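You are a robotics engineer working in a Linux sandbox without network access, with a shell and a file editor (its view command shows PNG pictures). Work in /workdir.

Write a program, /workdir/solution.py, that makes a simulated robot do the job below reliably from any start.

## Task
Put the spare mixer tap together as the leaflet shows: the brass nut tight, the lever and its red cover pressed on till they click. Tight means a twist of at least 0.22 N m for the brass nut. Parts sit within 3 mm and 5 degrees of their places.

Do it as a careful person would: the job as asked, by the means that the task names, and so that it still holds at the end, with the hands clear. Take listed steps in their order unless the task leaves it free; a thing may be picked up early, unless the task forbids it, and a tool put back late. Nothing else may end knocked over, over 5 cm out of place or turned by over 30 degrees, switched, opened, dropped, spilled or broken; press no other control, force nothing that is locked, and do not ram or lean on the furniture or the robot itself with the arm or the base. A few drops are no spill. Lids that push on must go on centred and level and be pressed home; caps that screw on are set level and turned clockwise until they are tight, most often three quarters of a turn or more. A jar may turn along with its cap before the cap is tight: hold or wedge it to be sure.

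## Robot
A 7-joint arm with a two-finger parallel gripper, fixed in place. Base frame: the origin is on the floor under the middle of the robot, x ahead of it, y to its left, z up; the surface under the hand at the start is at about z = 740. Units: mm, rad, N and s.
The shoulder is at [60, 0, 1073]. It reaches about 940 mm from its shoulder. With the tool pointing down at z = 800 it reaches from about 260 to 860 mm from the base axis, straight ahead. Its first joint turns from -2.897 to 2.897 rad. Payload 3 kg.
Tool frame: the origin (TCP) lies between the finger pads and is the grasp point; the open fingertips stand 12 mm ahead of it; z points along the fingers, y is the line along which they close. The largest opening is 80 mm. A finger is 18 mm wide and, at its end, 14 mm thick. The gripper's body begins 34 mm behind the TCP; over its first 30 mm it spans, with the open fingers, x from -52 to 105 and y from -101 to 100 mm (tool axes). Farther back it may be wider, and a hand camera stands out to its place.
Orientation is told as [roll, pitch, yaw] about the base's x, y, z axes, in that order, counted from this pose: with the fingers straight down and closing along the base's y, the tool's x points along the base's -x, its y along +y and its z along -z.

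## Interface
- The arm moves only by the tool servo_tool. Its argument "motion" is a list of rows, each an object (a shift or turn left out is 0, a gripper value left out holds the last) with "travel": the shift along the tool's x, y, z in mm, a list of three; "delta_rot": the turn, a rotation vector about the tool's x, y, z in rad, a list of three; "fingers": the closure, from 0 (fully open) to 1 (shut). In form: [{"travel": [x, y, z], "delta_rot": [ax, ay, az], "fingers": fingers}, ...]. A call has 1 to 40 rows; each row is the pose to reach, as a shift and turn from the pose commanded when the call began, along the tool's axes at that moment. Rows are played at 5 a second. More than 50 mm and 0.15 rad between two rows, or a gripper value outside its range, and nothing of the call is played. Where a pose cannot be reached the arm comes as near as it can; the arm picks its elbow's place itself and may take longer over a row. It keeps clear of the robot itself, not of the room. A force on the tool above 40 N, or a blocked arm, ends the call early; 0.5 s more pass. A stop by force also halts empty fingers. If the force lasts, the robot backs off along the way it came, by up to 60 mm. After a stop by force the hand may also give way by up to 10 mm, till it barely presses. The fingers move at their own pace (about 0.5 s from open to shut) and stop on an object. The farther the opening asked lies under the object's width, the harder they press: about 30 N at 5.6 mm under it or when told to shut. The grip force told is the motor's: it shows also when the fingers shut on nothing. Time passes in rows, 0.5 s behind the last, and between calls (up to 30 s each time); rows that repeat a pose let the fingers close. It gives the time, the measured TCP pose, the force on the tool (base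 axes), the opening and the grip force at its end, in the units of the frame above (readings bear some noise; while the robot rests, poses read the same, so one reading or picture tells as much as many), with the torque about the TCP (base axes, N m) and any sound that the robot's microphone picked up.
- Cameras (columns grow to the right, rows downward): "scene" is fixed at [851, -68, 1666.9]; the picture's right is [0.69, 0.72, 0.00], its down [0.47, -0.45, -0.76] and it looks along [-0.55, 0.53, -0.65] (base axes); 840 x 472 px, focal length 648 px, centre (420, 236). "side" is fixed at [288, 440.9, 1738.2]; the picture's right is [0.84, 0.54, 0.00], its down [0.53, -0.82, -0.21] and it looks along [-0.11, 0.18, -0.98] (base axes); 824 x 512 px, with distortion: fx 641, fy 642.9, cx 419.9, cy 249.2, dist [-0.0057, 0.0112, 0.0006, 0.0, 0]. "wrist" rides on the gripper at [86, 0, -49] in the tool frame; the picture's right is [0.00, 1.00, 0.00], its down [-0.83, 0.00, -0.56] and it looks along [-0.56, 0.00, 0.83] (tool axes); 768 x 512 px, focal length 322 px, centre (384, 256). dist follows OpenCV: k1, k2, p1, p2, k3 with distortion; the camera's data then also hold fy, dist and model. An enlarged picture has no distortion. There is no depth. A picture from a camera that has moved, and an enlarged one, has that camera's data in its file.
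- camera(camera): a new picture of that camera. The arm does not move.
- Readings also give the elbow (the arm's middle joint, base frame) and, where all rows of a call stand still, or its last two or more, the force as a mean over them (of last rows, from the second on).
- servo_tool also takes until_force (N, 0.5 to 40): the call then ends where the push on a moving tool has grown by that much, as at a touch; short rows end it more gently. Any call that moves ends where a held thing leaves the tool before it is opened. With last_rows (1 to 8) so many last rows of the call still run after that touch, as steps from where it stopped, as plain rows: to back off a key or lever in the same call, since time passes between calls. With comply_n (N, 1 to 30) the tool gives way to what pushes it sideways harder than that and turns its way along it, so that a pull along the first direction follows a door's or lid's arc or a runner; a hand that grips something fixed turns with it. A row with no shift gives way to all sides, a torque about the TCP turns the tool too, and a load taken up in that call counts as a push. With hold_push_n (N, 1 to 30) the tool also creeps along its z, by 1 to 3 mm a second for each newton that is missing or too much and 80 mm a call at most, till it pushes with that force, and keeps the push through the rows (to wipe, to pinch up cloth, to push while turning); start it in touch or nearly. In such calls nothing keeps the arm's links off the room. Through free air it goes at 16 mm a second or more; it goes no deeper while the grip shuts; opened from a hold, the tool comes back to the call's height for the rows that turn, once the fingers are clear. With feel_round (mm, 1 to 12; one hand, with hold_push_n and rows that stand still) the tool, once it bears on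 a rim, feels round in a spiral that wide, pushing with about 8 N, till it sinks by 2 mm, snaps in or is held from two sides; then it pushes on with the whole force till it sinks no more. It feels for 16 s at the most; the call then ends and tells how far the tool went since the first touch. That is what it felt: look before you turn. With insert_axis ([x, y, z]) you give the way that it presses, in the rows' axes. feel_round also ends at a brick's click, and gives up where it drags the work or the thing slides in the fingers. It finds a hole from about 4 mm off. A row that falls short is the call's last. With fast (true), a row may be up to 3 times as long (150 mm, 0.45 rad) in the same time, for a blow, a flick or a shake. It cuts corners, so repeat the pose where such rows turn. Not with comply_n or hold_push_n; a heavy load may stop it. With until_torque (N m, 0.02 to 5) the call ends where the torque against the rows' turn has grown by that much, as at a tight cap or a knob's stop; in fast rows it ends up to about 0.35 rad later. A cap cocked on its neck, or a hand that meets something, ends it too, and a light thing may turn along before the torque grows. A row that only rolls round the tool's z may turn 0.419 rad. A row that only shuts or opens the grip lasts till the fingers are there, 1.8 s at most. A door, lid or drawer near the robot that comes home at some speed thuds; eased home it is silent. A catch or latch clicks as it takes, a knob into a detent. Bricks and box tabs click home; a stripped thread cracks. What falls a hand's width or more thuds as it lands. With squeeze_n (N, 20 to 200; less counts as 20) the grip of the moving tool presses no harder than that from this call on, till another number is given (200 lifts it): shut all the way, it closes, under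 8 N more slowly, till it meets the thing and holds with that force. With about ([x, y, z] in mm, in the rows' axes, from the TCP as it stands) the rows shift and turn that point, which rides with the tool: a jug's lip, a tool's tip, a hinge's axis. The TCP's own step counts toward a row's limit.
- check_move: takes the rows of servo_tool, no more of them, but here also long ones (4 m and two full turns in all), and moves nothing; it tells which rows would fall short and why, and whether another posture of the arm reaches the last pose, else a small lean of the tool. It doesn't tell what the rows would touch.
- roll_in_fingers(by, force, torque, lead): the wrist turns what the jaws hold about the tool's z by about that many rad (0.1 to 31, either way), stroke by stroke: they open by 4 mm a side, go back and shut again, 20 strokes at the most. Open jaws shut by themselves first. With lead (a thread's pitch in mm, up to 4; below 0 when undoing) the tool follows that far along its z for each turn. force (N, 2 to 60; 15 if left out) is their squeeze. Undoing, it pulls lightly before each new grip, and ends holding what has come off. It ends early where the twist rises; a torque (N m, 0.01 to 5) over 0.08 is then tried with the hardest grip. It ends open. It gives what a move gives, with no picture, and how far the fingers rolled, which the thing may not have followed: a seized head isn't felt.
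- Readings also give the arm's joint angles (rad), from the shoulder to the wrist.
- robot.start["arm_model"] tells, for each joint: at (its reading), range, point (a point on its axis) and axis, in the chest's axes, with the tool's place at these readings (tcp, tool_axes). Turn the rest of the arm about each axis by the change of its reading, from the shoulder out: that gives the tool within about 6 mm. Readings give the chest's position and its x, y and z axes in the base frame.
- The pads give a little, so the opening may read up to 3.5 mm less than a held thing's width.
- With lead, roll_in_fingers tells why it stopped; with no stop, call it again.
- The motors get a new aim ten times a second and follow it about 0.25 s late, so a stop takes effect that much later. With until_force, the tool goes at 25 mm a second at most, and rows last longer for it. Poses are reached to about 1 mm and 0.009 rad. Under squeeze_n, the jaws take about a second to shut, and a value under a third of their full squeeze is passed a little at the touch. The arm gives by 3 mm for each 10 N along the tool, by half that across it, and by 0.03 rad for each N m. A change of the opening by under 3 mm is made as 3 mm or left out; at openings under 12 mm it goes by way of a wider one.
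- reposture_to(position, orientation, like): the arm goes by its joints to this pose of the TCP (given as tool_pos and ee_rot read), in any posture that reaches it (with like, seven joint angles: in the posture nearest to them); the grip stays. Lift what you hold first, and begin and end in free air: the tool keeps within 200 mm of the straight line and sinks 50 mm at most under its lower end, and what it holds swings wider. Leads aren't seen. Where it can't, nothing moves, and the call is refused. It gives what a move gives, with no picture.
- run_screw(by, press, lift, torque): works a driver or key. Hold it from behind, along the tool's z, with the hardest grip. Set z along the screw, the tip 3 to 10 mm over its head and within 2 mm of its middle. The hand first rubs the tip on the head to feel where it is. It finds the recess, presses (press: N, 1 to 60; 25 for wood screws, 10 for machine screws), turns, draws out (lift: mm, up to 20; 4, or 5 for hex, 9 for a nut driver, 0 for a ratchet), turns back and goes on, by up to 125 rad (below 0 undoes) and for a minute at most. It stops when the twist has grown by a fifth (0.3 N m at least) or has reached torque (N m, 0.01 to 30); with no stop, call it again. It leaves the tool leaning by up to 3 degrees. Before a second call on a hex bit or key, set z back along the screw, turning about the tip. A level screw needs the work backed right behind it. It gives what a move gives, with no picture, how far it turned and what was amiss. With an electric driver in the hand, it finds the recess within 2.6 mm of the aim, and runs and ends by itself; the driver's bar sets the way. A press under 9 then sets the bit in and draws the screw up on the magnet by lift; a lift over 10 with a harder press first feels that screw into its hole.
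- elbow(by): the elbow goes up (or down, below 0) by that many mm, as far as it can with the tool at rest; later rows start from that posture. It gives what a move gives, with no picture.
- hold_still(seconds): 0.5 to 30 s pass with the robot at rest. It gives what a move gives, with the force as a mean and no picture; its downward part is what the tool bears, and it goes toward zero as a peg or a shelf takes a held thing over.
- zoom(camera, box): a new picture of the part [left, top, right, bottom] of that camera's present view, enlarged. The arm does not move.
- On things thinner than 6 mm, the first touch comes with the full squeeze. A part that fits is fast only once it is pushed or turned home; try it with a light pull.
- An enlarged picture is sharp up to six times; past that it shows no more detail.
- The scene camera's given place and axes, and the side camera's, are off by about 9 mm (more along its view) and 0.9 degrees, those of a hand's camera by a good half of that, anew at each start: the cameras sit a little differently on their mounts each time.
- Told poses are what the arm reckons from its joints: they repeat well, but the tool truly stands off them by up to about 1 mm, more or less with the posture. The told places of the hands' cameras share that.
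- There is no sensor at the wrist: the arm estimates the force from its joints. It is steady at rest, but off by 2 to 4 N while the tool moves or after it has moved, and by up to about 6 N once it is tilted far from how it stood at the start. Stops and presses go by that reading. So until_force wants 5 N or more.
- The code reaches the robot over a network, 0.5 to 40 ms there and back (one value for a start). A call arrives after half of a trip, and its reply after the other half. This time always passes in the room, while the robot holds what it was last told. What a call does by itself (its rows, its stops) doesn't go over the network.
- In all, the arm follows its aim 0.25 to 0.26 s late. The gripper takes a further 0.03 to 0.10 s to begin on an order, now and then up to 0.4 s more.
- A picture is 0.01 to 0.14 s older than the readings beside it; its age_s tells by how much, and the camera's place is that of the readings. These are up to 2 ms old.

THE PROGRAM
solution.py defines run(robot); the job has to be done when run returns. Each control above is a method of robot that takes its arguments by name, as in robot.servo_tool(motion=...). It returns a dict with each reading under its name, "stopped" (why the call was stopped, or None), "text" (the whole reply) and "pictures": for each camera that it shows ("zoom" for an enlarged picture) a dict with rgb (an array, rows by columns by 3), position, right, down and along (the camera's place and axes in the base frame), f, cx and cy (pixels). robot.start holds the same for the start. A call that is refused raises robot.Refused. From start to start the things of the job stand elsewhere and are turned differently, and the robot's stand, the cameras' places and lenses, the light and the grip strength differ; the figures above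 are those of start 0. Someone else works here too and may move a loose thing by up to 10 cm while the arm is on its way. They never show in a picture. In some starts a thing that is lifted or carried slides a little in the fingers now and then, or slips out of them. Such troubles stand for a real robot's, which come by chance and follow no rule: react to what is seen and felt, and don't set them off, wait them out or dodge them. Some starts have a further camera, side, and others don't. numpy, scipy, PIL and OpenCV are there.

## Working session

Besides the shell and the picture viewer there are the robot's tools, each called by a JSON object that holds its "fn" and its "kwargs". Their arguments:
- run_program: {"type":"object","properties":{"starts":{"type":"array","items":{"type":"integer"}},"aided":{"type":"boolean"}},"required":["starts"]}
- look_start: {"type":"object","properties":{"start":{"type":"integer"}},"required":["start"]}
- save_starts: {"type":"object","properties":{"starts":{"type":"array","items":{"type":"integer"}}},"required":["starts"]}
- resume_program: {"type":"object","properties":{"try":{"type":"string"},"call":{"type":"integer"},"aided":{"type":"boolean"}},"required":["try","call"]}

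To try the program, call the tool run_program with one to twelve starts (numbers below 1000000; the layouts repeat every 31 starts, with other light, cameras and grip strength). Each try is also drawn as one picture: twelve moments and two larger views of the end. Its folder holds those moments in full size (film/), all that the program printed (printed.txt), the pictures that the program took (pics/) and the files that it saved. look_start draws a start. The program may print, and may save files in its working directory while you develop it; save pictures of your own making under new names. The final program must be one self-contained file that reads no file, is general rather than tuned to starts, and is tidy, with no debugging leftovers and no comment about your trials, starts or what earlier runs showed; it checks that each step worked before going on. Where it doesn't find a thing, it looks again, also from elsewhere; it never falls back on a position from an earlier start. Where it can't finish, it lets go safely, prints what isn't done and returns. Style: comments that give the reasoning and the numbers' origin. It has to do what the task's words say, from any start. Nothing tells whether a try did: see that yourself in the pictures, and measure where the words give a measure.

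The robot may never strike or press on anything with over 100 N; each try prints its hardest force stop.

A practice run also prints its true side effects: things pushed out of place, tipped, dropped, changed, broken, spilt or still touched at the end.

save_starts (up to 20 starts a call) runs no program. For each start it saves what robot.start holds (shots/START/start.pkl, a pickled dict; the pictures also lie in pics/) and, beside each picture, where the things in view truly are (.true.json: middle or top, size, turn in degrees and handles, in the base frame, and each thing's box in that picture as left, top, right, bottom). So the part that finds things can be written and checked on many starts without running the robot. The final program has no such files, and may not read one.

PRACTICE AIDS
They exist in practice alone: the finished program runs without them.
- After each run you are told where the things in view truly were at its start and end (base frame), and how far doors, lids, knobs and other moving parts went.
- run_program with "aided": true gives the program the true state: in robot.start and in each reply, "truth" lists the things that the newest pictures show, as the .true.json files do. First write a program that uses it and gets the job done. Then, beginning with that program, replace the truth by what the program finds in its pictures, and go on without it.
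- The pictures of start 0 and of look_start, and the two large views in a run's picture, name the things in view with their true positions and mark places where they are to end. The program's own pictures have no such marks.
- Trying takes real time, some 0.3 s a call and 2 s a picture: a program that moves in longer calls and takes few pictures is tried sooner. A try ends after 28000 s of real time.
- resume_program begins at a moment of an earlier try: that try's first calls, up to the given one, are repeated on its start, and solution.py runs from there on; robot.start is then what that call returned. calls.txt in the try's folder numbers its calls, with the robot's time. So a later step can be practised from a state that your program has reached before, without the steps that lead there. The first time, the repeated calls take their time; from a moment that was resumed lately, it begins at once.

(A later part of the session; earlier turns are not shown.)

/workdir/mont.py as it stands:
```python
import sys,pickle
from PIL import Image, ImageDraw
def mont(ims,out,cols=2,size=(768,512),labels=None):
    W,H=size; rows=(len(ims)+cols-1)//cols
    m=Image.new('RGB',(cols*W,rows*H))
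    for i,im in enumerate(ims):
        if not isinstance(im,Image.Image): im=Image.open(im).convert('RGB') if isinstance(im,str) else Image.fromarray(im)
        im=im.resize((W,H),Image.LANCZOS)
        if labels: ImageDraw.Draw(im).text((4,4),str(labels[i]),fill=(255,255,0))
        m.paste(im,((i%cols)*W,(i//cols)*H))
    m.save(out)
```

```bash
cd /workdir && cat src/h_job.py exp/dev.py exp/spy.py
```

```text
# ----------------------------------------------------------------------------------------------- the job

TOUCH = 6.0         # the force reading is off by up to 4 N while the arm moves
# Where the hand camera stands for a survey, as (bearing from the tap's, distance from the shoulder).
SURVEYS = (((0.49, 520), (0.35, 350), (0, 350), (0, 560), (-0.35, 350), (-0.49, 520)),
           ((0.62, 380), (0.25, 600), (0.17, 270), (-0.2, 270), (-0.25, 600), (-0.66, 380)))


class Job:
    def __init__(self, robot):
        self.robot, self.arm = robot, Arm(robot)
        self.bench = None
        self.step = 0
        self.part = self.grasp = self.held = None        # what the hand carries; `held` is its pose in the tool frame

    # Looking

    def survey_pictures(self, towards, stands):
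        """Pictures from 340 over the bench, which is above everything on it. The box leaves out the fingers."""
        arm, pictures = self.arm, []
        poses = [hand_pose(SHOULDER * X + level(towards + angle) * (radius + 86) + Z * (TABLE + 340))
                 for angle, radius in stands]
        if wrap(bearing(arm.tool.t) - towards) < 0:
            poses.reverse()
        for pose in poses:
            self.travel(pose, 80)
            pictures.append(arm.picture((106, 0, 661, 370)))
        return pictures

    def find_tap(self):
        """Finds the tap's body, the hand camera's true place and then the parts."""
        arm, scene = self.arm, self.robot.start['pictures']['scene']
        guesses = post_candidates([View(scene, bench_colour([scene]))], (0, 0), 900)[:2]
        for towards in [bearing(g) for g in guesses] + [bearing(arm.tool.t) + angle for angle in (-0.6, 0.6)]:
            pictures = self.survey_pictures(towards, SURVEYS[0])
            arm.bench = bench_colour(pictures)
            views = [View(p, arm.bench, MOUNT) for p in pictures]
            for post in post_candidates(views, SHOULDER + level(towards) * 600, 350)[:2]:
                if self.measure_tap(post):
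                    self.bench.survey([View(p, arm.bench, arm.mount) for p in pictures])
                    return
        raise Trouble("the tap's body wasn't found")

    def measure_tap(self, post):
        arm = self.arm
        for swings, opening in (((-1.6, 0, 1.6), 56), ((2.6, 0.8, -1.0), 40)):
            views = []
            for swing in swings:
                self.travel(hand_pose(post + Z * 175, swing), 80)
                views.append(arm.look_at(post + np.vstack([ring(12) * 60, ring(12) * 22 + Z * POST_TOP]), 8))
            arm.grip(opening)
            fingers = arm.look((160, 310, 608, 512))
            mount, tap, quality = calibrate(views, fingers, standing(post, plate_yaw(views, post)))
            print('TAP', tap.t, tap.yaw, quality, (MOUNT.inv() @ mount).t)  #DBG
            if quality > 0.55:      # a true match finds 0.7 of the edges or more, a false one about 0.35
                arm.mount, self.bench = mount, Bench(tap)
                return True
        return False

    def search(self, name):
        """Surveys the bench till a part of this name is found: if need be from elsewhere, too."""
        pictures = []
        for stands in SURVEYS:
            if pictures and self.bench.known(name):
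                return
            pictures += self.survey_pictures(bearing(self.bench.tap.t), stands)
            self.bench.survey([View(p, self.arm.bench, self.arm.mount) for p in pictures])

    def look_again(self, part):
        """Measures a part from close by, just before it is taken."""
        view = self.arm.look_at(part.pose(part.shape.points), 15)
        tipped = part.pose.tilt > 0.06 or part.name == 'spout'
        spread = [3, 3, 1.5, 0.05, 0.04, 0.04] if tipped else [4, 4, 0.4, 0, 0, 0.06 * (not part.round)]
        others = self.bench.things([part])
        pose, edges = fit([view], part.shape, part.pose, spread, turn(Z * part.pose.yaw), 10, others)
        colours = colour_match([view], part.shape, pose, others)
        print('AGAIN', part.name, pose.t, pose.t - part.pose.t, turn_of(pose.R @ part.pose.R.T), round(edges, 2), colours)  #DBG
        if edges < 0.4 or (colours is not None and colours < 0.4):
            part.pose = None
            raise Trouble(f"the {part.name} isn't where it was")
        moved, part.pose = apart(part.shape, pose, part.pose), pose
        self.bench.rest(part)
        if moved > 6:
            raise Trouble(f'the {part.name} lies {moved:.0f} mm from where it was')

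    def look_in_hand(self):
        """Measures how the part sits in the fingers. It can slide along the pads and turn between them."""
        arm, part = self.arm, self.part
        guess = arm.tool @ self.held
        view = arm.look_at(guess(part.shape.points[part.shape.points[:, 0] > -90]), 12)
        sag = 0.06 if part.recipe.holds[0].offset else 0.008
        for spread, reach in (([1.5, 0.3, 1.2, sag, 0.05, 0.02], 6), ([5, 0.6, 5, 2 * sag, 0.2, 0.08], 15)):
            pose, edges = fit([view], part.shape, guess, spread, arm.tool.R, reach)
            print('HELD', part.name, (pose.t - guess.t) @ arm.tool.R, turn_of(pose.R @ guess.R.T) @ arm.tool.R * 57.3, round(edges, 2))  #DBG
            if edges > 0.5:
                self.held = arm.tool.inv() @ pose
                return view
        raise Trouble(f"the {part.name} doesn't show in the fingers as it should")

    def seat_error(self, part, step):
        """How far the part stands off its seat, as (height, tilt, turn); None if it doesn't show there."""
        seat = self.bench.tap.shifted(Z * SEATS[step])
        view = self.arm.look_at(seat(part.shape.points), 12)
        others = [t for t in self.bench.things([part])]
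        spread = [0.5, 0.5, 2.5, 0.015, 0.015, 0.05 * (not part.round)]
        pose, edges = fit([view], part.shape, seat, spread, seat.R, 8, others)
        colours = colour_match([view], part.shape, pose, others)
        print('SEAT', part.name, pose.t - seat.t, turn_of(pose.R @ seat.R.T) * 57.3, round(edges, 2), colours)  #DBG
        if edges < 0.35 or (colours is not None and colours < 0.35):
            return None
        return pose.t[2] - seat.t[2], pose.tilt, wrap(pose.yaw - seat.yaw)

    # Moving

    def holding(self):
        """The pads give by up to 3.5 mm."""
        return self.part is not None and max(2.0, self.grasp.width - 5) < self.arm.opening < self.grasp.width + 4

    def check_hold(self):
        if self.part is not None and not self.holding():
            raise Trouble(f'the {self.part.name} slipped out of the fingers')

    def travel_height(self, goal):
        """The lowest height at which hand and load pass over everything. A part that slips then falls least."""
        start = self.arm.tool
        lowest = max(start.t[2], goal.t[2])
        if self.bench is None:
            return lowest
        points = np.vstack([HAND] + [finger_points(opening)[::3] for opening in (20, 80)])
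        if self.part is not None:
            points = np.vstack([points, self.held(self.part.shape.points[::3])])
        elif np.linalg.norm((goal.t - start.t)[:2]) > 30:
            lowest = max(lowest, TABLE + 130)        # over any loose thing, also one that was moved unseen
        relief = self.bench.relief([self.part] if self.part else [])
        flat = [Pose(p.R, p.t * [1, 1, 0]) for p in (start, goal)]
        return max(lowest, *(14 - relief.gap(p(points), 14) for p in flat[:1] + poses_between(*flat, 20, 0.12)))

    def travel(self, goal, opening=None):
        """Goes up, across and down to a pose in free air."""
        arm = self.arm
        for attempt in range(3):
            height = self.travel_height(goal)
            way = [Pose(p.R, (*p.t[:2], height)) for p in (arm.tool, goal)]
            arm.go(*[p for p, end in zip(way, (arm.tool, goal)) if height > end.t[2] + 1], goal,
                   stride=42 if self.part is None else 30, opening=opening)
            self.check_hold()
            if arm.stopped:
                raise Trouble('the hand met something on its way')
            if np.linalg.norm(goal.t - arm.tool.t) < 8 and np.linalg.norm(turn_of(goal.R @ arm.tool.R.T)) < 0.04:
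                arm.raise_elbow()
                return
            arm.raise_elbow(always=True)
        raise Trouble("the arm doesn't get to where it has to")

    def approach(self, goal, stride=5.0):
        """Goes straight to a pose, slowly, till it is there or touches. Gives the way that is left."""
        self.arm.go(goal, stride=stride, spin=0.05, until_force=TOUCH)
        self.check_hold()
        return float(np.linalg.norm(goal.t - self.arm.tool.t))

    def take(self, part, grasp):
        arm = self.arm
        back = Pose(t=Z * -HOVER)
        self.travel(part.pose @ grasp.tool @ back, grasp.opening)
        self.look_again(part)
        tool = part.pose @ grasp.tool
        arm.go(tool @ Pose(t=Z * -45), stride=8)
        if self.approach(tool @ Pose(t=Z * -3)) > 3:
            part.pose = None
            raise Trouble(f'the fingers met something on their way to the {part.name}')
        arm.settle(tool, 0.6)
        arm.grip(0, squeeze_n=60)           # under a limit the jaws shut slowly; they press no more than 30 N anyway
        self.part, self.grasp, self.held = part, grasp, grasp.tool.inv()
        self.held.t[[0, 2]] = arm.tool.inv()(part.pose.t)[[0, 2]]       # the fingers centre it only along their line
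        if not self.holding():
            raise Trouble(f"the fingers didn't get hold of the {part.name}")
        arm.shift(Z * 16, stride=6)
        self.check_hold()

    def let_go(self, pose):
        """Opens the fingers and draws the hand back along its axis; `pose` is where the part is left."""
        arm = self.arm
        arm.grip(self.grasp.opening)
        self.part.pose, self.part = pose, None
        arm.go(arm.tool @ Pose(t=Z * -HOVER), stride=15)

    def set_down(self, pose):
        part = self.part
        self.travel((pose @ self.held.inv()).shifted(Z * 25))
        self.approach((pose @ self.held.inv()).shifted(Z * -2), stride=3)
        pose = self.arm.tool @ self.held
        self.let_go(part.settled(pose) if pose.tilt < 0.7 else pose)

    # Mounting

    def tool_for(self, height):
        """The tool pose that has the held part upright over the post, its bottom at this height."""
        pose = self.bench.tap.shifted(Z * height)
        if self.part.round:
            R = self.arm.tool.R @ self.held.R
            pose = Pose(turn_onto(R[:, 2], Z) @ R, pose.t)
        return pose @ self.held.inv()

    def height_of_part(self):
        return (self.arm.tool @ self.held).t[2] - self.bench.tap.t[2]

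    def lower_on(self):
        """Lowers the held part on to the tap till it is home or as far as the hand can follow it."""
        arm, part, recipe = self.arm, self.part, self.part.recipe
        self.travel(at_tap(part, self.grasp, self.bench.tap, recipe.over + 14))
        end = max(recipe.release, SEATS[self.step] - 3)
        for attempt in range(3):
            view = self.look_in_hand()
            t, q = fit([view], BODY, self.bench.tap, [1, 1, .3, 0, 0, 0], reach=3, others=[(part.shape, arm.tool @ self.held)] + self.bench.things([part])[1:]); print('POST', t.t - self.bench.tap.t, round(q, 2))  #DBG
            if angle_between(self.held.axis, -Z) > 0.25:
                raise Trouble(f'the {part.name} has turned in the fingers')
            arm.settle(self.tool_for(recipe.over + 5), 1.0)
            if recipe.entry < recipe.over:
                self.approach(self.tool_for(recipe.entry + 4))
            arm.settle(self.tool_for(recipe.entry + 3))
            self.approach(self.tool_for(max(end, recipe.entry - 7)), stride=1.5)
            if not arm.stopped:
                self.approach(self.tool_for(end), stride=4)
            print('DOWN', part.name, self.height_of_part(), arm.force)  #DBG
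            if self.height_of_part() < recipe.entry - (0.5 if part.name == 'base seal' else 2.5):
                return
            arm.go(self.tool_for(recipe.entry + 6), stride=3)
        raise Trouble(f"the {part.name} doesn't go on")

    def tighten(self):
        """Screws the nut down. 0.3 N m leaves room over the 0.22 asked for; the thread's pitch is 1.5."""
        for _ in range(4):
            self.arm.note(self.robot.roll_in_fingers(by=24, force=20, torque=0.3, lead=1.5))
            if 'twist' in str(self.arm.stopped):
                return
        raise Trouble("the brass nut doesn't get tight")

    def press(self):
        """Pushes the held part till it clicks."""
        clicks = self.arm.clicks
        for force in (15, 21, 28):
            self.arm.shift(Z * -12, stride=1, until_force=force)
            if self.arm.clicks > clicks:
                return
        raise Trouble(f"the {self.part.name} doesn't click")

    def mount(self):
        part = self.part
        self.lower_on()
        if part.name == 'brass nut':
            self.tighten()
        elif part.name in ('lever', 'red cover'):
            self.press()
        self.let_go(self.bench.tap.shifted(Z * SEATS[self.step]))
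        error = self.seat_error(part, self.step)
        part.fitted = True

    def do_step(self):
        name, trouble = LEAFLET[self.step], None
        for _ in range(12):
            try:
                if any(p.pose is None for p in self.bench.parts) and (trouble or not self.bench.known(name)):
                    self.search(name)
                if not self.bench.known(name):
                    break
                part, grasp, place = plan_step(self.bench, self.step)
                print('=====', self.step, part.name, 'mount' if place is None else place.t, grasp.tool.t, grasp.opening)  #DBG
                self.take(part, grasp)
                if place is None:
                    return self.mount()
                self.set_down(place)
            except Trouble as error:
                trouble = error
                print('TROUBLE', error)  #DBG
                self.recover()
        raise trouble or Trouble(f"the {name} wasn't found")

    def recover(self):
        """Leaves the hand empty and clear."""
        if self.part is not None:
            self.let_go(None)
        self.arm.shift(Z * 60, stride=10, until_force=15)


def run(robot):
    job = Job(robot)
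    try:
        job.find_tap()
        for job.step in range(len(LEAFLET)):
            job.do_step()
    except Trouble as trouble:
        print(f'Stopped: {trouble}. Not done: {", ".join(LEAFLET[job.step:])}.')

_run = run
REPLAY = (None, 0)
def run(robot):
    spy = Spy(robot, *REPLAY); t0 = time.time()
    try: _run(spy)
    except Exception:
        import traceback; print(traceback.format_exc())
    finally:
        spy.save(); print('real', time.time() - t0); print(' \n' * 450)


import pickle, time, glob, copy
np.set_printoptions(suppress=True, precision=2, linewidth=200)
def _pack(r):
    r = dict(r); r['pictures'] = {k: dict(p, rgb=cv2.imencode('.png', p['rgb'], [cv2.IMWRITE_PNG_COMPRESSION, 1])[1]) for k, p in r.get('pictures', {}).items()}; return r
def _unpack(r):
    r = dict(r); r['pictures'] = {k: dict(p, rgb=cv2.imdecode(p['rgb'], 1)) for k, p in r['pictures'].items()}; return r
class ReplayOver(BaseException): pass
class Spy:
    """Logs calls; can replay the first `upto` calls of an earlier log."""
    def __init__(s, robot, replay=None, upto=0):
        s.r = robot; s.n = 0; s.quiet = False; s.upto = upto; s.Refused = robot.Refused if robot else KeyError
        s.old = pickle.load(open(glob.glob(f'/workdir/runs/{replay}*/log.pkl')[0], 'rb')) if replay else None
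        s.start = _unpack(s.old[0][2]) if replay else robot.start
        s.log = [('start', {}, _pack(s.start))]; s.last = s.start
    def __getattr__(s, name):
        def call(**k):
            s.n += 1
            if s.n <= s.upto and s.n < len(s.old):
                if s.old[s.n][0] != name: print('REPLAY MISMATCH', s.n, name, s.old[s.n][0]); raise ReplayOver()
                s.log.append(s.old[s.n]); r = _unpack(s.old[s.n][2])
            else:
                if s.r is None: raise ReplayOver()
                try: r = getattr(s.r, name)(**k)
                except s.Refused as e:
                    s.n -= 1; print('REFUSED', name, e); raise
                s.log.append((name, k, _pack(r)))
            s.last = r
            if s.quiet: return r
            if name in ('camera', 'zoom'): print(f'  [{s.n}] pic')
            elif name != 'check_move':
                known = ('clock','tool_pos','ee_rot','wrist_','gripper_','joint','elbow','chest')
                extra = ' | '.join(l for l in r['text'].split('\n') if not l.startswith(known + ('stops so far', 'mean force'))).replace("the force on the tool changed by as much as was asked; the commanded pose now lies on the row's line, as far along as the tool got", 'FORCE')
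                o = ','.join(f'{a}={b}' for a, b in k.items() if a != 'motion')
                print(f"  [{s.n}] t{r['clock']} {len(k['motion']) if 'motion' in k else name} {o} {r['tool_pos']} {r['ee_rot']} F{r['wrist_force']} T{r['wrist_torque']} w{r['gripper_width']}/{r['gripper_force']} {extra}".replace(', ', ' '))
            else: print(f'  [{s.n}]', name, r['text'])
            return r
        return call
    def save(s): pickle.dump(s.log, open('log.pkl', 'wb'))
TN = {'screw cover': 'red cover', 'swivel spout': 'spout', 'spare tap lever': 'lever', 'tap cartridge': 'cartridge'}
```

```bash
cd /workdir && cat src/c_vision.py src/d_find0.py
```

```text
# ---------------------------------------------------------------------------------------------- pictures

# The hand camera's place in the tool frame as the task gives it: columns are right, down and along.
MOUNT = Pose(turn(Y * -0.598) @ np.array([[0, -1, 0], [1, 0, 0], [0, 0, 1]]), (86, 0, -49))


def log_colours(rgb, blur):
    """Brightness, warmth (red over blue) and greenness. Light and colour cast only add constants to these."""
    c = np.log(cv2.GaussianBlur(rgb.astype(np.float32), (0, 0), blur) + 8)
    return np.dstack([c[..., :2].mean(2), c[..., 0] - c[..., 2], c[..., 1] - (c[..., 0] + c[..., 2]) / 2])


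def bench_colour(pictures):
    """The colour of the bench's light wood in one camera's pictures."""
    c = np.vstack([log_colours(p['rgb'], 1.0)[::4, ::4].reshape(-1, 3) for p in pictures])
    wood = (c[:, 0] > 4.2) & (abs(c[:, 1] - 0.8) < 0.4) & (abs(c[:, 2] - 0.07) < 0.1)
    return np.median(c[wood] if wood.mean() > 0.03 else c, 0)


def stuff_map(colours, stuff):
    """How much each pixel looks like the material, from 0 to 1. Colours are counted from the bench's.

    Measured (warmth, greenness): grey (-0.5, -0.04), brass (0.8 and more, 0.35), red (0.6, -0.55),
    blue (-1.5, -0.1), teal (-0.9, 0.4). Dark wood has the bench's hue and is 0.7 to 0.9 darker.
    """
    light, warm, green = np.moveaxis(colours, -1, 0)
    if stuff in ('chrome', 'white', 'black'):
        grey = ramp(warm, -0.17, -0.33) * ramp(warm, -1.05, -0.85) * ramp(abs(green + 0.04), 0.22, 0.14)
        return grey * {'chrome': ramp(light, -1.3, -0.8), 'white': ramp(light, -0.25, 0.15),
                       'black': ramp(light, -0.35, -0.7)}[stuff]
    if stuff == 'brass':
        return ramp(green, 0.09, 0.18) * ramp(warm, 0.05, 0.3)
    if stuff == 'red':
        return ramp(green, -0.18, -0.32) * ramp(warm, -0.2, 0.05)
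    if stuff == 'blue':
        return ramp(warm, -0.85, -1.1) * ramp(green, 0.15, 0.03)
    if stuff == 'teal':
        return ramp(green, 0.1, 0.2) * ramp(warm, -0.3, -0.5)
    wood = ramp(warm, -0.35, -0.2) * ramp(warm, 0.7, 0.5) * ramp(abs(green + 0.02), 0.18, 0.1)
    dark = np.maximum(ramp(light, -0.4, -0.65), ramp(green, -0.02, -0.045) * ramp(light, -0.05, -0.25))
    return wood * (dark if stuff == 'dark' else 1 - dark)


def camera_of(picture):
    axes = np.c_[picture['right'], picture['down'], picture['along']]
    return Pose(Rotation.from_matrix(axes).as_matrix(), picture['position'])


class View:
    """A picture and its camera. For the hand camera, `mount` replaces the told place on the gripper."""

    def __init__(self, picture, bench, mount=None, opening=80.0):
        self.rgb = picture['rgb']
        self.focal = picture['f']
        self.centre = np.array([picture['cx'], picture['cy']]) - 0.5
        self.camera = camera_of(picture)
        self.colours = (log_colours(self.rgb, 0.8) - bench).astype(np.float32)
        self.maps = {}
        self.fingers, self.opening = [], opening
        if mount is not None:
            self.tool = self.camera @ MOUNT.inv()
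            self.camera = self.tool @ mount
            self.fingers = finger_blocks(opening)

    def project(self, points):
        q = self.camera.inv()(points)
        return self.centre + self.focal * q[..., :2] / np.maximum(q[..., 2:], 1e-3)

    def open_pixels(self):
        """1 where the picture shows the room, 0 where a finger is in the way."""
        if 'open' not in self.maps:
            mask = np.ones(self.rgb.shape[:2], np.float32)
            for block in self.fingers:
                corners = block.frame((block.half + 0.5) * list(itertools.product((-1, 1), repeat=3)))
                outline = cv2.convexHull(self.project(self.tool(corners)).astype(np.int32))
                cv2.fillConvexPoly(mask, outline, 0)
            self.maps['open'] = mask
        return self.maps['open']

    def read(self, image, points):
        """The image's values where the points fall, 0 outside of it."""
        pixels = np.clip(self.project(points), -9, 9999).astype(np.float32).reshape(-1, 2)
        count = len(pixels)
        pixels = np.resize(pixels, (count // 1024 + 1, 1024, 2))     # remap takes no very long rows
        values = cv2.remap(image, pixels, None, cv2.INTER_LINEAR).reshape((-1,) + image.shape[2:])
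        return values[:count].reshape(points.shape[:-1] + image.shape[2:])

    def likeness_map(self, stuff):
        if stuff not in self.maps:
            self.maps[stuff] = stuff_map(self.colours, stuff).astype(np.float32)
        return self.maps[stuff]

    def likeness(self, stuff, points):
        return self.read(self.likeness_map(stuff), points)

    def shows(self, points):
        """Which points fall inside the picture with no finger in front of them."""
        pixels = self.project(points)
        seen = ((pixels > 3) & (pixels < np.array(self.rgb.shape[1::-1]) - 4)).all(-1)
        if self.fingers:
            near, eye = self.tool.inv()(points), self.tool.inv()(self.camera.t)
            path = eye + unit(near - eye)[:, None] * np.arange(60.0, 130.0, 2.0)[:, None]
            before = np.arange(60.0, 130.0, 2.0) < np.linalg.norm(near - eye, axis=1)[:, None] - 1
            seen &= ~(np.any([b.holds(path) for b in self.fingers], 0) & before).any(1)
        return seen


def shared_likeness(views, stuff, points):
    """The likeness at points in space, as a mean over the views that show them."""
    shown = [v.read(v.open_pixels(), points) for v in views]
    total = sum(v.likeness(stuff, points) * s for v, s in zip(views, shown))
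    return total / np.maximum(sum(shown), min(len(views), 1.5))


# ------------------------------------------------------------------------------------------ edge fitting

TRIALS = norm.ppf(qmc.Halton(6, seed=0).random(3000) * 0.998 + 0.001)


class Clues:
    """The edges that one view shows near a model's edges.

    For each model point, `across` is the direction that crosses its edge in the picture, and `strength`
    tells how sharp a step in colour lies at each of the `offsets` (mm) along that direction.
    """

    def __init__(self, view, points, along, reach):
        self.view, self.points = view, points
        self.across = unit(np.cross(points - view.camera.t, along))
        self.offsets = np.linspace(-reach, reach, 81)
        pixel = np.linalg.norm(points.mean(0) - view.camera.t) / view.focal if len(points) else 1.0
        self.pixel = pixel
        if not len(points):
            self.strength = np.zeros((0, 81))
            return
        line = points[:, None] + self.across[:, None] * self.offsets[:, None]
        # Three parallel scans, so that grain and edges that run another way count for little.
        scans = [view.read(view.colours, line + (along * k * max(pixel, 0.35))[:, None]) for k in (-2, 0, 2)]
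        colours = np.mean(scans, 0) * [1.0, 1.5, 2.0]               # shadows change brightness but not hue
        step = self.offsets[1] - self.offsets[0]
        blur = max(0.8 * step, 0.7 * pixel, 0.1)
        slope = np.linalg.norm(gaussian_filter1d(colours, blur / step, axis=1, order=1, mode='nearest'), axis=2)
        jump = slope * 2.5 * np.hypot(blur, pixel) / step
        inside = view.read(np.ones(view.rgb.shape[:2], np.float32), line) > 0.99
        self.strength = jump * (maximum_filter(~inside, (1, 9)) == 0)

    def peaks(self, count=4):
        """Offsets and weights of the sharpest steps at each point."""
        s = self.strength
        before, at, after = s[:, :-2], s[:, 1:-1], s[:, 2:]
        height = np.where((at > before) & (at >= after), at, 0)
        where = self.offsets[1:-1] + (self.offsets[1] - self.offsets[0]) * np.clip(
            0.5 * (after - before) / np.maximum(2 * at - before - after, 1e-6), -0.5, 0.5)
        best = np.argsort(-height, 1)[:, :count]
        height = np.take_along_axis(height, best, 1)
        return np.take_along_axis(where, best, 1), height ** 2 / (height ** 2 + 0.2 ** 2)

    def by_thing(self, origin):
        """How a twist of the thing about `origin` moves each point across its edge."""
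        return np.c_[self.across, np.cross(self.points - origin, self.across)]

    def by_camera(self):
        """The same for a twist of the camera in its own axes."""
        R = self.view.camera.R
        return -self.by_thing(self.view.camera.t) @ np.kron(np.eye(2), R)

    def matched(self, within):
        where, weight = self.peaks()
        return (weight * (abs(where) < max(within, 1.2 * self.pixel))).max(1, initial=0)


def gather(view, shape, pose, reach, others=()):
    """Clues for a shape at a pose. `others` are (shape, pose) of things that may stand before it."""
    points, along = shape.edges(pose.inv()(view.camera.t), Z @ pose.R, np.clip(shape.size.max() / 40, 0.8, 2.5))
    points, along = pose(points), along @ pose.R.T
    seen = view.shows(points)
    for other, place in others:
        seen &= ~other.hides(place.inv()(points), place.inv()(view.camera.t))
    return Clues(view, points[seen], along[seen], reach)


def best_twist(effect, clues, spread, offset, reach):
    """The change of the unknowns that lays the most model points on edges.

    `effect` tells how each unknown moves each point, `spread` is each unknown's expected size and `offset`
    how far it has moved already. Many trial changes are scored; the best are polished by least squares.
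    """
    where, weight = (np.vstack(v) for v in zip(*[c.peaks() for c in clues]))
    if len(where) < 12:
        return np.zeros(len(spread))
    effect, offset = effect * spread, offset / spread
    grid = np.linspace(-reach, reach, 61)
    table = (weight[..., None] * np.exp(-0.5 * ((where[..., None] - grid) / (reach / 7)) ** 2)).max(1)
    table[:, [0, -1]] = 0
    # Trials spread as the unknowns do, but no wider than the scans reach.
    shaping = np.linalg.inv(np.linalg.cholesky(np.eye(len(spread)) + effect.T @ effect / len(effect) / (0.3 * reach) ** 2))
    trials = np.zeros((len(TRIALS), len(spread)))
    trials[1:, :6] = TRIALS[1:] * np.linspace(0.3, 1.2, len(TRIALS) - 1)[:, None]
    trials = trials @ shaping
    some = np.arange(0, len(effect), max(1, len(effect) // 300))
    cells = np.clip(np.rint((trials @ effect[some].T / reach + 1) * 30).astype(int), 0, 60)
    trials = trials[np.r_[0, np.argsort(-table[some, cells].sum(1))[:10]]]
    pixel = max(c.pixel for c in clues)
    stiffness = 1 / len(effect) ** 0.5       # points along one edge share their errors
    for width in np.maximum(reach * np.array([0.25, 0.2, 0.15, 0.12, 0.1, 0.08, 0.06]), max(0.7 * pixel, 0.12)):
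        miss = where - (trials @ effect.T)[..., None]
        pull = weight * np.exp(-0.5 * (miss / width) ** 2)
        score = pull.max(2).sum(1) * stiffness - 0.1 * ((trials + offset) ** 2).sum(1)
        pull = pull / (pull.sum(2, keepdims=True) + 0.3) * stiffness / width ** 2
        normal = np.einsum('tn,ni,nj->tij', pull.sum(2), effect, effect, optimize=True) + np.eye(len(spread))
        trials = trials + np.linalg.solve(normal, ((pull * miss).sum(2) @ effect - trials - offset)[..., None])[..., 0]
    return trials[np.argmax(score)] * spread


def fit(views, shape, pose, spread, axes=np.eye(3), reach=8.0, others=()):
    """Lays a shape's edges on the views' edges. Gives the pose and the share of the edges that was found.

    `spread` is how far the given pose may be off: three shifts and three turns along `axes`. With several
    views each may be off sideways by 0.002 rad, as the arm's own error differs from posture to posture.
    """
    to_world = np.kron(np.eye(2), axes)
    loose = 2 * len(views) if len(views) > 1 else 0
    spread = np.r_[np.maximum(spread, [0.01] * 3 + [1e-4] * 3), [0.002] * loose]
    offset = np.zeros(len(spread))
    cameras = [v.camera for v in views]
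    floor = max(1.0, 4 * max(np.linalg.norm(pose.t - v.camera.t) / v.focal for v in views))
    for reach in np.maximum(reach * np.array([1, 0.7, 0.4, 0.2, 0.1]), floor):
        clues = [gather(v, shape, pose, reach, others) for v in views]
        effect = [np.c_[c.by_thing(pose.t) @ to_world, np.zeros((len(c.points), loose))] for c in clues]
        for k in range(loose // 2):
            effect[k][:, 6 + 2 * k:8 + 2 * k] = clues[k].by_camera()[:, 3:5]
        change = best_twist(np.vstack(effect), clues, spread, offset, reach)
        offset += change
        pose = pose.twisted(to_world @ change[:6])
        for k in range(loose // 2):
            views[k].camera = cameras[k] @ Pose(turn(np.r_[offset[6 + 2 * k:8 + 2 * k], 0]))
    found = np.concatenate([gather(v, shape, pose, floor, others).matched(0.45) for v in views])
    for view, camera in zip(views, cameras):
        view.camera = camera
    return pose, float(found.sum() / max(len(found), 30))


def colour_match(views, shape, pose, others=()):
    """The share of the shape's surface that has the right colour in the views; None if too little shows."""
    likes = []
    for view in views:
        eye = pose.inv()(view.camera.t)
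        to_eye = unit(eye - shape.points)
        facing = (shape.normals * to_eye).sum(1)
        mirrored_up = (2 * facing[:, None] * shape.normals - to_eye) @ (Z @ pose.R)
        # Chrome looks grey only where it mirrors the room, not the bench.
        index = np.flatnonzero((facing > 0.25) & ((shape.stuff != 'chrome') | (mirrored_up > 0.15)))
        index = index[::max(1, len(index) // 250)]
        points = pose(shape.points[index])
        seen = view.shows(points) & ~shape.hides(shape.points[index], eye)
        for other, place in others:
            seen &= ~other.hides(place.inv()(points), place.inv()(view.camera.t))
        if seen.sum() >= max(6, 0.25 * len(index)):
            likes.append(np.concatenate([view.likeness(s, points[seen & (shape.stuff[index] == s)])
                                         for s in set(shape.stuff[index][seen])]).mean())
    return float(np.mean(likes)) if likes else None


def calibrate(views, finger_view, body):
    """Finds the camera's true place on the gripper together with the tap body's pose.

    The fingers pin the camera down where parts will be held; the body, seen from all sides, fixes its tilt.
    The task puts the camera's error at some 5 mm (more along its view) and 0.009 rad.
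    """
    points, along = finger_edges(finger_view.opening).edges(None, None, 0.4)
    points, along = finger_view.tool(points), along @ finger_view.tool.R.T
    spread = np.array([6, 6, 9, 0.008, 0.008, 0.008, 10, 10, 1.5, 0.1])

    def refine(offset, reaches, with_body):
        for reach in reaches:
            mount, pose = MOUNT @ Pose(turn(offset[3:6]), offset[:3]), body.twisted(np.r_[offset[6:9], 0, 0, offset[9]])
            for view in views + [finger_view]:
                view.camera = view.tool @ mount
            clues = [Clues(finger_view, points, along, reach)] + [gather(v, BODY, pose, reach) for v in with_body]
            effect = [np.c_[c.by_camera(), c.by_thing(pose.t)[:, [0, 1, 2, 5]] * (k > 0)] for k, c in enumerate(clues)]
            offset = offset + best_twist(np.vstack(effect), clues, spread, offset, reach)
        found = [c.matched(0.5).mean() for c in clues]
        return min(found[0], np.mean(found)), offset, mount, pose

    starts = [np.r_[shift, np.zeros(7)] for shift in itertools.product((-11, -4, 4, 11), (-11, -4, 4, 11), (-11, 0, 11))]
    offset = max((refine(s, (8, 5, 3, 1.5, 1.2), []) for s in starts), key=lambda r: r[0])[1]
    refine(offset, [1.2], [])
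    body = fit(views, BODY, body, [8, 8, 1, 0, 0, 0.1], reach=14)[0]
    quality, _, mount, body = refine(offset, (3, 3, 2, 1.5, 1.2, 1.2, 1.2), views)
    return mount, body, quality

def post_candidates(views, centre, radius):
    """Places where a tall brass tube stands on a dark plate, the likeliest first."""
    ticks = np.arange(-radius, radius + 1, 6.0)
    floor = np.stack(np.meshgrid(centre[0] + ticks, centre[1] + ticks, [TABLE], indexing='ij'), -1)[:, :, 0]

    def mean(stuff, offsets):
        return np.mean([shared_likeness(views, stuff, floor + o) for o in offsets], 0)

    tube = mean('brass', [h * Z + o for h in (20, 45, 70, 95, 110) for o in ring(3) * 10])
    score = tube * (0.5 + mean('dark', ring(12) * 38 + PLATE_TOP * Z)) - mean('brass', ring(12) * 60 + 60 * Z)
    score[np.linalg.norm(floor[..., :2], axis=-1) > 900] = 0          # beyond the arm: the leaflet's drawings
    peaks = (score == maximum_filter(score, 15)) & (score > 0.35)
    return list(floor[peaks][np.argsort(-score[peaks])])


def plate_yaw(views, post):
    """How the plate is turned, by its dark corners and its two metal tabs. Its y points away from the robot."""
    yaws = bearing(post) + np.linspace(-np.pi, 0, 61)
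    corners = list(itertools.product((-43, 43), (-43, 43), [PLATE_TOP]))
    tabs = list(itertools.product((-66, -58, 58, 66), (-7, 7), [2]))
    score = sum(shared_likeness(views, stuff, np.stack([standing(post, y)(points) for y in yaws])).mean(1)
                for stuff, points in (('dark', corners), ('chrome', tabs)))
    return yaws[np.argmax(gaussian_filter1d(score, 1.5))]
```

```bash
cd /workdir && cat src/f_find.py h.py t36.py
```

```text
# ----------------------------------------------------------------------------------------- finding things

VERBOSE = False  #DBG
def some(items, count):
    return items[np.linspace(0, len(items) - 1, count).astype(int)]


def disc(width):
    return cv2.getStructuringElement(cv2.MORPH_ELLIPSE, (int(width) | 1,) * 2)


def apart(shape, one, other):
    """How far two poses of a shape lie apart, in mm. A turn about its own axis counts only if it shows."""
    points = np.array([shape.middle, (0, 0, 0)])
    return float(np.linalg.norm(one(points) - other(points), axis=1).max())


def marks(shape, rest, count=48):
    """Points where the shape at rest shows its colour (weight over 0), and points just beside it."""
    points, rise = rest(shape.points), shape.normals @ rest.R[2]
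    on_top = (rise > 0.7) & ~shape.hides(shape.points, rest.inv()(Z * 5000))
    own = np.flatnonzero(np.where(shape.stuff == 'chrome', on_top, rise > -0.5))    # chrome sides mirror the bench
    beside = (points[own][:, None] + ring(8) * 11).reshape(-1, 3)
    clear = some(np.flatnonzero(cKDTree(points[:, :2]).query(beside[:, :2])[0] > 6), count)
    stuffs = shape.stuff[np.r_[some(own, count), own[clear // 8]]]
    # In a slanted view a tall thing's sides cover some of the points beside it, so these count for less.
    against = 1.0 if 'chrome' in stuffs else min(1.0, 25 / np.ptp(points[:, 2]))
    return np.vstack([points[some(own, count)], beside[clear]]), stuffs, np.repeat([1, -against], count) / count


class Chart:
    """The views laid over a grid round the tap, layer by layer. A thing's colour gathers where it truly is."""
    STEP = 3.0
    CORNER, CELLS = np.array([-720.0, -450.0, 0.0]), (480, 290, 42)     # in the tap's axes

    def __init__(self, views, tap):
        self.views, self.frame = views, Pose(tap.R, (*tap.t[:2], TABLE)) @ Pose(t=self.CORNER)
        self.floor = self.frame(np.moveaxis(np.indices(self.CELLS[:2] + (1,)), 0, -1)[:, :, 0] * self.STEP)
        self.unexplained = [v.open_pixels().copy() for v in views]
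        self.stacks = {}

    def to_pixel(self, view, layer):
        """The homography from one layer of the grid to a view."""
        grid = view.camera.inv() @ self.frame
        lens = np.array([[view.focal, 0, view.centre[0]], [0, view.focal, view.centre[1]], [0, 0, 1]])
        return lens @ np.c_[grid.R[:, 1], grid.R[:, 0], grid.t / self.STEP + grid.R[:, 2] * layer]

    def laid(self, images, layer):
        """The sum of one image for each view, as they fall on a layer."""
        return sum(cv2.warpPerspective(image, self.to_pixel(view, layer), self.CELLS[1::-1],
                                       flags=cv2.INTER_LINEAR | cv2.WARP_INVERSE_MAP)
                   for view, image in zip(self.views, images))

    def layers(self, stuff, layers):
        """For each cell, the likeness to a material as a mean over the views that show the cell."""
        images = [np.dstack([v.likeness_map(stuff) * u, u]) for v, u in zip(self.views, self.unexplained)]
        sums = (self.laid(images, layer) for layer in layers)
        return np.dstack([s[..., 0] / np.maximum(s[..., 1], 1.4) for s in sums])       # one view alone counts less

    def stack(self, stuff):
        if stuff not in self.stacks:
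            self.stacks[stuff] = self.layers(stuff, range(self.CELLS[2]))
        return self.stacks[stuff]

    def explain(self, shape, pose):
        """Takes a known thing's pixels out, so that they aren't taken for another thing."""
        stuffs = {'chrome' if s == 'white' else s for s in shape.stuff} - {'dark'}
        for view, unexplained in zip(self.views, self.unexplained):
            outline = np.zeros_like(unexplained)
            radius = int(4 * view.focal / np.linalg.norm(pose.t - view.camera.t)) + 1
            for pixel in np.clip(view.project(pose(shape.points)), -99, 9999).astype(int):
                cv2.circle(outline, pixel.tolist(), radius, 1, -1)
            unexplained[(outline > 0) & (sum(view.likeness_map(s) for s in stuffs) > 0.2)] = 0
        self.stacks = {}

    def blank(self, cells):
        """Takes out the pixels that fall on these cells of the floor."""
        for view, unexplained in zip(self.views, self.unexplained):
            mask = cv2.warpPerspective(cells.astype(np.uint8), self.to_pixel(view, 0), unexplained.shape[::-1])
            unexplained[mask > 0] = 0

    def candidates(self, shape, rests, yaws, count):
        """The poses at which the shape's colours fit best. `rests` holds (pose at rest, mask of allowed cells)."""
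        strides = np.array([self.CELLS[1] * self.CELLS[2], self.CELLS[2], 1])
        found = []
        for rest, allowed in rests:
            points, stuffs, weights = marks(shape, rest)
            lead = np.argmin(np.linalg.norm(points - np.median(points[weights > 0], 0), axis=1) + 99 * (weights < 0))
            layer = round(points[lead, 2] / self.STEP)
            seeds = np.argwhere((self.stack(stuffs[lead])[:, :, layer] > 0.3) & allowed)
            for yaw in yaws if len(seeds) else []:
                steps = np.rint((points - points[lead]) @ turn(Z * yaw).T / self.STEP).astype(int) @ strides
                cells = (seeds @ strides[:2] + layer)[:, None] + steps
                score = sum(self.stack(s).take(cells[:, stuffs == s], mode='clip') @ weights[stuffs == s]
                            for s in set(stuffs))
                for _ in range(count):
                    best = np.argmax(score)
                    spot = standing(np.r_[seeds[best] * self.STEP, 0], yaw) @ Pose(t=-points[lead] * [1, 1, 0])
                    found.append((score[best], self.frame @ spot @ rest))
                    score[np.linalg.norm(seeds - seeds[best], axis=1) * self.STEP < 15] = -1
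        kept = []
        for score, pose in sorted(found, key=lambda f: -f[0]):
            if len(kept) < count and score > 0.2 and all(apart(shape, pose, k) > 14 for _, k in kept):
                kept.append((score, pose))
        return kept

    def best(self, shape, rests, yaws, spread, others=(), least=0.45):
        """The candidate whose edges and colours both fit best, as (quality, pose); None if none fits.

        Things that are there match 0.53 to 0.9 of their edges, chance matches up to 0.43.
        """
        found = []
        for score, pose in self.candidates(shape, rests, yaws, 8):
            if found and max(f[0] for f in found) > 0.7 + score / 2:
                break
            views = [v for v in self.views if v.shows(pose(some(shape.points, 60))).mean() > 0.5]
            views = sorted(views, key=lambda v: np.linalg.norm(v.camera.t - pose.t))[:4]
            if views:
                pose, edges = fit(views, shape, pose, spread, turn(Z * pose.yaw), 3 + 1.2 * spread[0], others)
                if VERBOSE: print('   cand', round(score, 2), pose.t, round(pose.tilt, 2), round(edges, 2), colour_match(views, shape, pose, others), len(views))  #DBG
                if edges > least and (colour_match(views, shape, pose, others) or 0) > 0.5:
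                    found.append((edges + score / 2, pose))
        return max(found, key=lambda f: f[0], default=None)


class Part:
    """One part of the kit. `pose` is None while its place isn't known."""

    def __init__(self, name):
        self.name, self.shape, self.recipe = name, SHAPES[name], RECIPES[name]
        self.pose, self.fitted = None, False
        self.round = name not in ('spout', 'lever')
        self.upright = turn(Y * -0.26 * (name == 'spout'))      # the spout tips from its hub on to its nozzle

    def settled(self, pose):
        """Where it ends up when it is let go in a pose that is nearly upright."""
        R = turn_onto(pose.R @ self.upright.T @ Z, Z) @ pose.R
        return Pose(R, (*pose.t[:2], TABLE - (self.shape.points @ R[2]).min()))

    def rests(self, upset):
        """The ways it may rest, as (axes, height of what it rests on): as set out or, if `upset`, after a fall."""
        if self.name == 'spout' and not upset:
            # It tips more or less where one end is on the board. On its side, the nozzle lies 0.1 rad lower.
            ways = [(turn(Y * -pitch), 0) for pitch in (0.19, 0.26)]
            ways += [(turn(Y * -pitch), BOARD_TOP) for pitch in (0, 0.26, 0.35)]
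            return ways + [(turn(Y * -0.1) @ turn(X * roll), 0) for roll in (np.pi / 2, -np.pi / 2)]
        if self.name == 'spout':
            return [(turn(Y * -pitch) @ turn(X * roll), height) for roll in (1.57, -1.57, 0.5, -0.5, 3.14)
                    for pitch, height in ((-0.1, 0), (0.15, BOARD_TOP), (0.3, RAIL_TOP))]
        if self.shape.size[2] < 6:
            tilts = [turn(0.3 * way) for way in ring(8)] if upset else [np.eye(3)]
            return [(R, height) for R in tilts for height in ((0,) if upset else (0, BOARD_TOP, RAIL_TOP))]
        rolls = (np.pi, np.pi / 2, -np.pi / 2)[:2 if self.round else 3] if upset else (0,)
        return [(turn(X * roll), height) for roll in rolls for height in (0, BOARD_TOP)]


class Bench:
    """What stands where."""
    # Things that are hard to mistake come first; each one found is no longer mistaken for a later one.
    SEARCH_ORDER = ('slip ring', 'base seal', 'dome cover', 'cartridge', 'spout', 'lever', 'plinth ring')

    def __init__(self, tap):
        self.tap = tap
        self.parts = [Part(name) for name in LEAFLET]
        self.fixed, self.leaflets, self.clutter = [(BODY, tap)], np.zeros((0, 3)), np.zeros((0, 3))

    def known(self, name):
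        return any(p.name == name and not p.fitted and p.pose is not None for p in self.parts)

    def things(self, without=()):
        return self.fixed + [(p.shape, p.pose) for p in self.parts if p.pose is not None and p not in without]

    def survey(self, views):
        """Finds all that isn't on the tap yet, afresh."""
        chart = Chart(views, self.tap)
        loose = [p for p in self.parts if not p.fitted]
        for part in loose:
            part.pose = None
        self.fixed = [(BODY, self.tap)]
        wood = chart.layers('bench', [0]) + chart.layers('dark', [0])
        on_bench = (cv2.blur(wood, (41, 41)) > 0.4) & (np.linalg.norm(chart.floor[..., :2], axis=-1) < 960)
        free = on_bench & ~self.find_leaflets(chart)
        for shape, pose in self.things():
            chart.explain(shape, pose)
        for shape, yaws, spread in ((BOARD, np.arange(-0.8, 0.8, 0.05), [5, 5, 0, 0, 0, 0.05]),
                                    (POT, [0], [8, 8, 0, 0, 0, 0])):
            found = chart.best(shape, [(Pose(), free)], yaws, spread, least=0.3)    # nothing else has their looks
            if found:
                self.fixed.append((shape, found[1]))
        self.fixed += [(KNOB, pose) for score, pose in chart.candidates(KNOB, [(Pose(), free)], [0], 3) if score > 0.62]
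        support = Relief(np.vstack([pose(shape.points) for shape, pose in self.fixed])).under(chart.floor, 16) - TABLE
        order = sorted(loose, key=lambda p: (self.SEARCH_ORDER + (p.name,)).index(p.name))
        for upset, part in itertools.product((False, True), order):
            if part.pose is None:
                self.find_part(chart, part, upset, free, support)
        # Whatever else isn't bare bench, or wasn't seen, counts as 30 high: the tallest of the other kit's flat parts.
        strange = cv2.morphologyEx((chart.layers('bench', [0]) < 0.25).astype(np.uint8), cv2.MORPH_OPEN, np.ones((4, 4)))
        cells = chart.floor[strange > 0]
        known = cKDTree(np.vstack([pose(shape.points)[:, :2] for shape, pose in self.things()]))
        self.clutter = cells[np.isinf(known.query(cells[:, :2], distance_upper_bound=35)[0])] + Z * 30

    def find_leaflets(self, chart):
        """Notes the leaflets as obstacles; gives the cells that they cover. They are 265 high and lean 0.44 rad."""
        grey = chart.layers('chrome', [0])[..., 0] > 0.4
        seen = chart.laid(chart.unexplained, 0) > 0.5
        # Behind a leaflet's foot there is no bare bench, and the foot is longer than the lever.
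        shown, bare = (np.cumsum(c[:, ::-1], 1)[:, ::-1] for c in (seen, chart.layers('bench', [0])[..., 0] > 0.5))
        paper = (grey & (bare < 0.2 * shown)) | ~seen
        paper = cv2.morphologyEx(paper.astype(np.uint8), cv2.MORPH_OPEN, np.ones((47, 3)))
        paper = cv2.morphologyEx(cv2.dilate(paper, np.ones((1, 7))) * grey, cv2.MORPH_OPEN, np.ones((13, 3)))
        paper = np.maximum.accumulate((paper > 0) & (self.tap.inv()(chart.floor)[..., 1] > 0), 1)
        chart.blank(cv2.dilate(paper.astype(np.uint8), disc(5)))
        # Seen from aside, a leaflet's top covers bench beyond its ends. There the border of the paper runs steeply.
        first = np.where(paper.any(1), paper.argmax(1), -1)
        even = maximum_filter(first, 7) + maximum_filter(-first, 7) <= 2
        columns = np.flatnonzero(maximum_filter(even & (first >= 0), 7))
        feet = chart.floor[columns, first[columns]]
        feet = feet[self.tap.inv()(feet)[:, 1] < 310]
        upward = Z + np.tan(0.44) * self.tap.R[:, 1]
        self.leaflets = (feet[:, None] + np.outer(np.arange(0, 270, 4.0), upward)).reshape(-1, 3)
        return paper

    def find_part(self, chart, part, upset, free, support):
        rests = []
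        for R, height in part.rests(upset):
            hub = part.shape.points[part.shape.points[:, 0] > -30]
            rest = Pose(R, Z * (height - (hub @ R[2]).min()))
            rests.append((rest, free & (support > height - 3) if part.name != 'spout' else free))
        turnable = not part.round or (upset and part.shape.size[2] > 6)
        yaws = np.arange(72) * np.pi / 36 if turnable else [0]
        if part.name == 'spout' or upset:
            spread = [5, 5, 4, 0.15, 0.12, 0.08]
        else:
            spread = [3, 3, 1.5, 0.01, 0.01, 0.06 * turnable]
        found = chart.best(part.shape, rests, yaws, spread, self.things()[:1])
        print('FOUND', part.name, upset, found and (round(found[0], 2), found[1].t, round(found[1].tilt, 2)))  #DBG
        if found:
            part.pose = found[1]
            chart.explain(part.shape, part.pose)
            self.rest(part)

    def rest(self, part):
        """Sets an upright part exactly on what is under it: pictures tell the height worse than the bench does."""
        if part.pose.tilt < 0.06:
            foot = part.pose(part.shape.points[part.shape.points[:, 2] < 0.5])
            under = Relief(np.vstack([pose(shape.points) for shape, pose in self.fixed])).under(foot, 4)
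            drop = part.pose.t[2] - np.percentile(under, 85)
            if abs(drop) < 9:
                part.pose = standing(part.pose.t - Z * drop, part.pose.yaw)

    def relief(self, without=(), more=(), spare_post=False):
        """The obstacles, without some parts and with some more (shape, pose)."""
        clutter = self.clutter
        for part in without:
            if part.pose is not None:
                clutter = clutter[cKDTree(part.pose(part.shape.points)).query(clutter, distance_upper_bound=45)[0] > 45]
        points = np.vstack([pose(shape.points) for shape, pose in self.things(without) + list(more)])
        if spare_post:
            points = points[np.linalg.norm((points - self.tap.t)[:, :2], axis=1) > 33]
        return Relief(np.vstack([points, self.leaflets, clutter]))


class Relief:
    """The height of all that stands on the bench. What clears it can also be lifted straight up."""
    CELL, HALF = 2.0, 620

    def __init__(self, points):
        heights = np.full((2 * self.HALF, 2 * self.HALF), TABLE, np.float32)
        np.maximum.at(heights, self.cells(points), points[:, 2])
        self.maps = {0: cv2.morphologyEx(heights, cv2.MORPH_CLOSE, np.ones((3, 3)))}       # fills in between points

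    def cells(self, points):
        cells = np.clip(np.rint(points[..., :2] / self.CELL).astype(int) + self.HALF, 0, 2 * self.HALF - 1)
        return cells[..., 0], cells[..., 1]

    def under(self, points, margin):
        """The greatest height within a margin round each point."""
        if margin not in self.maps:
            self.maps[margin] = cv2.dilate(self.maps[0], disc(2 * margin / self.CELL))
        return self.maps[margin][self.cells(points)]

    def gap(self, points, margin):
        return (points[..., 2] - self.under(points, margin)).min(-1)

    def room(self, points):
        """How far each point lies from the nearest thing, seen from above."""
        if 'room' not in self.maps:
            bare = (self.maps[0] < TABLE + 3).astype(np.uint8)
            self.maps['room'] = cv2.distanceTransform(bare, cv2.DIST_L2, 5) * self.CELL
        return self.maps['room'][self.cells(points)]
import pickle,time,glob,json,sys,os
from mont import mont
for _f in sorted(glob.glob('/workdir/src/[a-k]_*.py')): exec(compile(open(_f).read(),_f,'exec'))
np.set_printoptions(suppress=True,precision=2,linewidth=200)
def load(run): return pickle.load(open(glob.glob(f'/workdir/runs/{run}'.rstrip('/')+('' if run.endswith('/') else '*')+'/log.pkl')[0],'rb'))
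def dots(im,uv,col=(0,255,0),r=12):
    for p in uv:
        if np.all(abs(p)<5000): cv2.circle(im,(int(round(p[0]*16)),int(round(p[1]*16))),r,col,-1,cv2.LINE_AA,4)
def overlay(view,items,im=None,gain=1):
    im=np.clip(view.rgb.astype(float)*gain,0,255).astype(np.uint8) if im is None else im
    for k,(shape,pose) in enumerate(items):
        c=gather(view,shape,pose,1.5,[it for j,it in enumerate(items) if j!=k])
        if len(c.points):
            m=c.matched(.45); uv=view.project(c.points); dots(im,uv[m>.4],(0,255,0)); dots(im,uv[m<=.4],(255,0,0))
    return im
def mount_from_dev(he):
    he=np.array(he,float); return MOUNT@Pose(turn(he[3:]).T,he[:3])
TN={'screw cover':'red cover','swivel spout':'spout','spare tap lever':'lever','tap cartridge':'cartridge'}
exec(open('/workdir/exp/spy.py').read())
def calls(run): return pickle.load(open(glob.glob(f'/workdir/runs/{run}'.rstrip('/')+('' if run.endswith('/') else '*')+'/log.pkl')[0],'rb'))
def pics(C): 
    out={}; w=80
    for n,(name,k,r) in enumerate(C):
        w=r.get('gripper_width',w)
        if name in('zoom','camera'): out[n]=dict(list(_unpack(r)['pictures'].values())[0],w=w,truth=r.get('truth'))
    return out
def dataset():
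    D=pickle.load(open('/workdir/data.pkl','rb')); cal=pickle.load(open('/workdir/cal.pkl','rb'))
    for s,d in D.items():
        R,t,p,y,b=cal[s]; d['mount']=Pose(R,t); d['tap']=standing(p,y); d['bench']=b
        d['views']=[View(pic,b,d['mount']) for pic in d['survey']]; d['pviews']=[View(pic,b,d['mount']) for pic in d['post']]
    del D[5]
    return D
__name__='x'; exec(open('t33.py').read())
for s in map(int,sys.argv[1:]):
    B=loadbench(s); print('==',s,flush=True)
    for step in range(10):
        for k in range(6):
            t0=time.time()
            try: p,g,pose=plan_step(B,step)
            except Trouble as e:
                print('  ',step,'FAIL',e,'%.1fs'%(time.time()-t0)); p=next(p for p in B.parts if p.name==LEAFLET[step] and not p.fitted); p.fitted=True; p.pose=B.tap.shifted(Z*SEATS[step]); break
            rel=B.relief([p]); m=max(m for m in (3,8,18) if hand_clears(rel,p.pose@g.tool,g,m))
            if pose is None:
                if m<18 or g.opening-g.width<10: print('  ',step,p.name,'direct m%d'%m,show(B,p,g),'%.1fs'%(time.time()-t0))
                p.fitted=True; p.pose=B.tap.shifted(Z*SEATS[step]); break
            print('  ',step,p.name,'move m%d'%m,show(B,p,g),'part',g.tool.t.round(),'w',g.width,'->',show(B,p,g,pose),'tilt %.2f'%pose.tilt,'%.1fs'%(time.time()-t0),flush=True)
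            p.pose=pose if pose.tilt>.8 else p.settled(pose)
```

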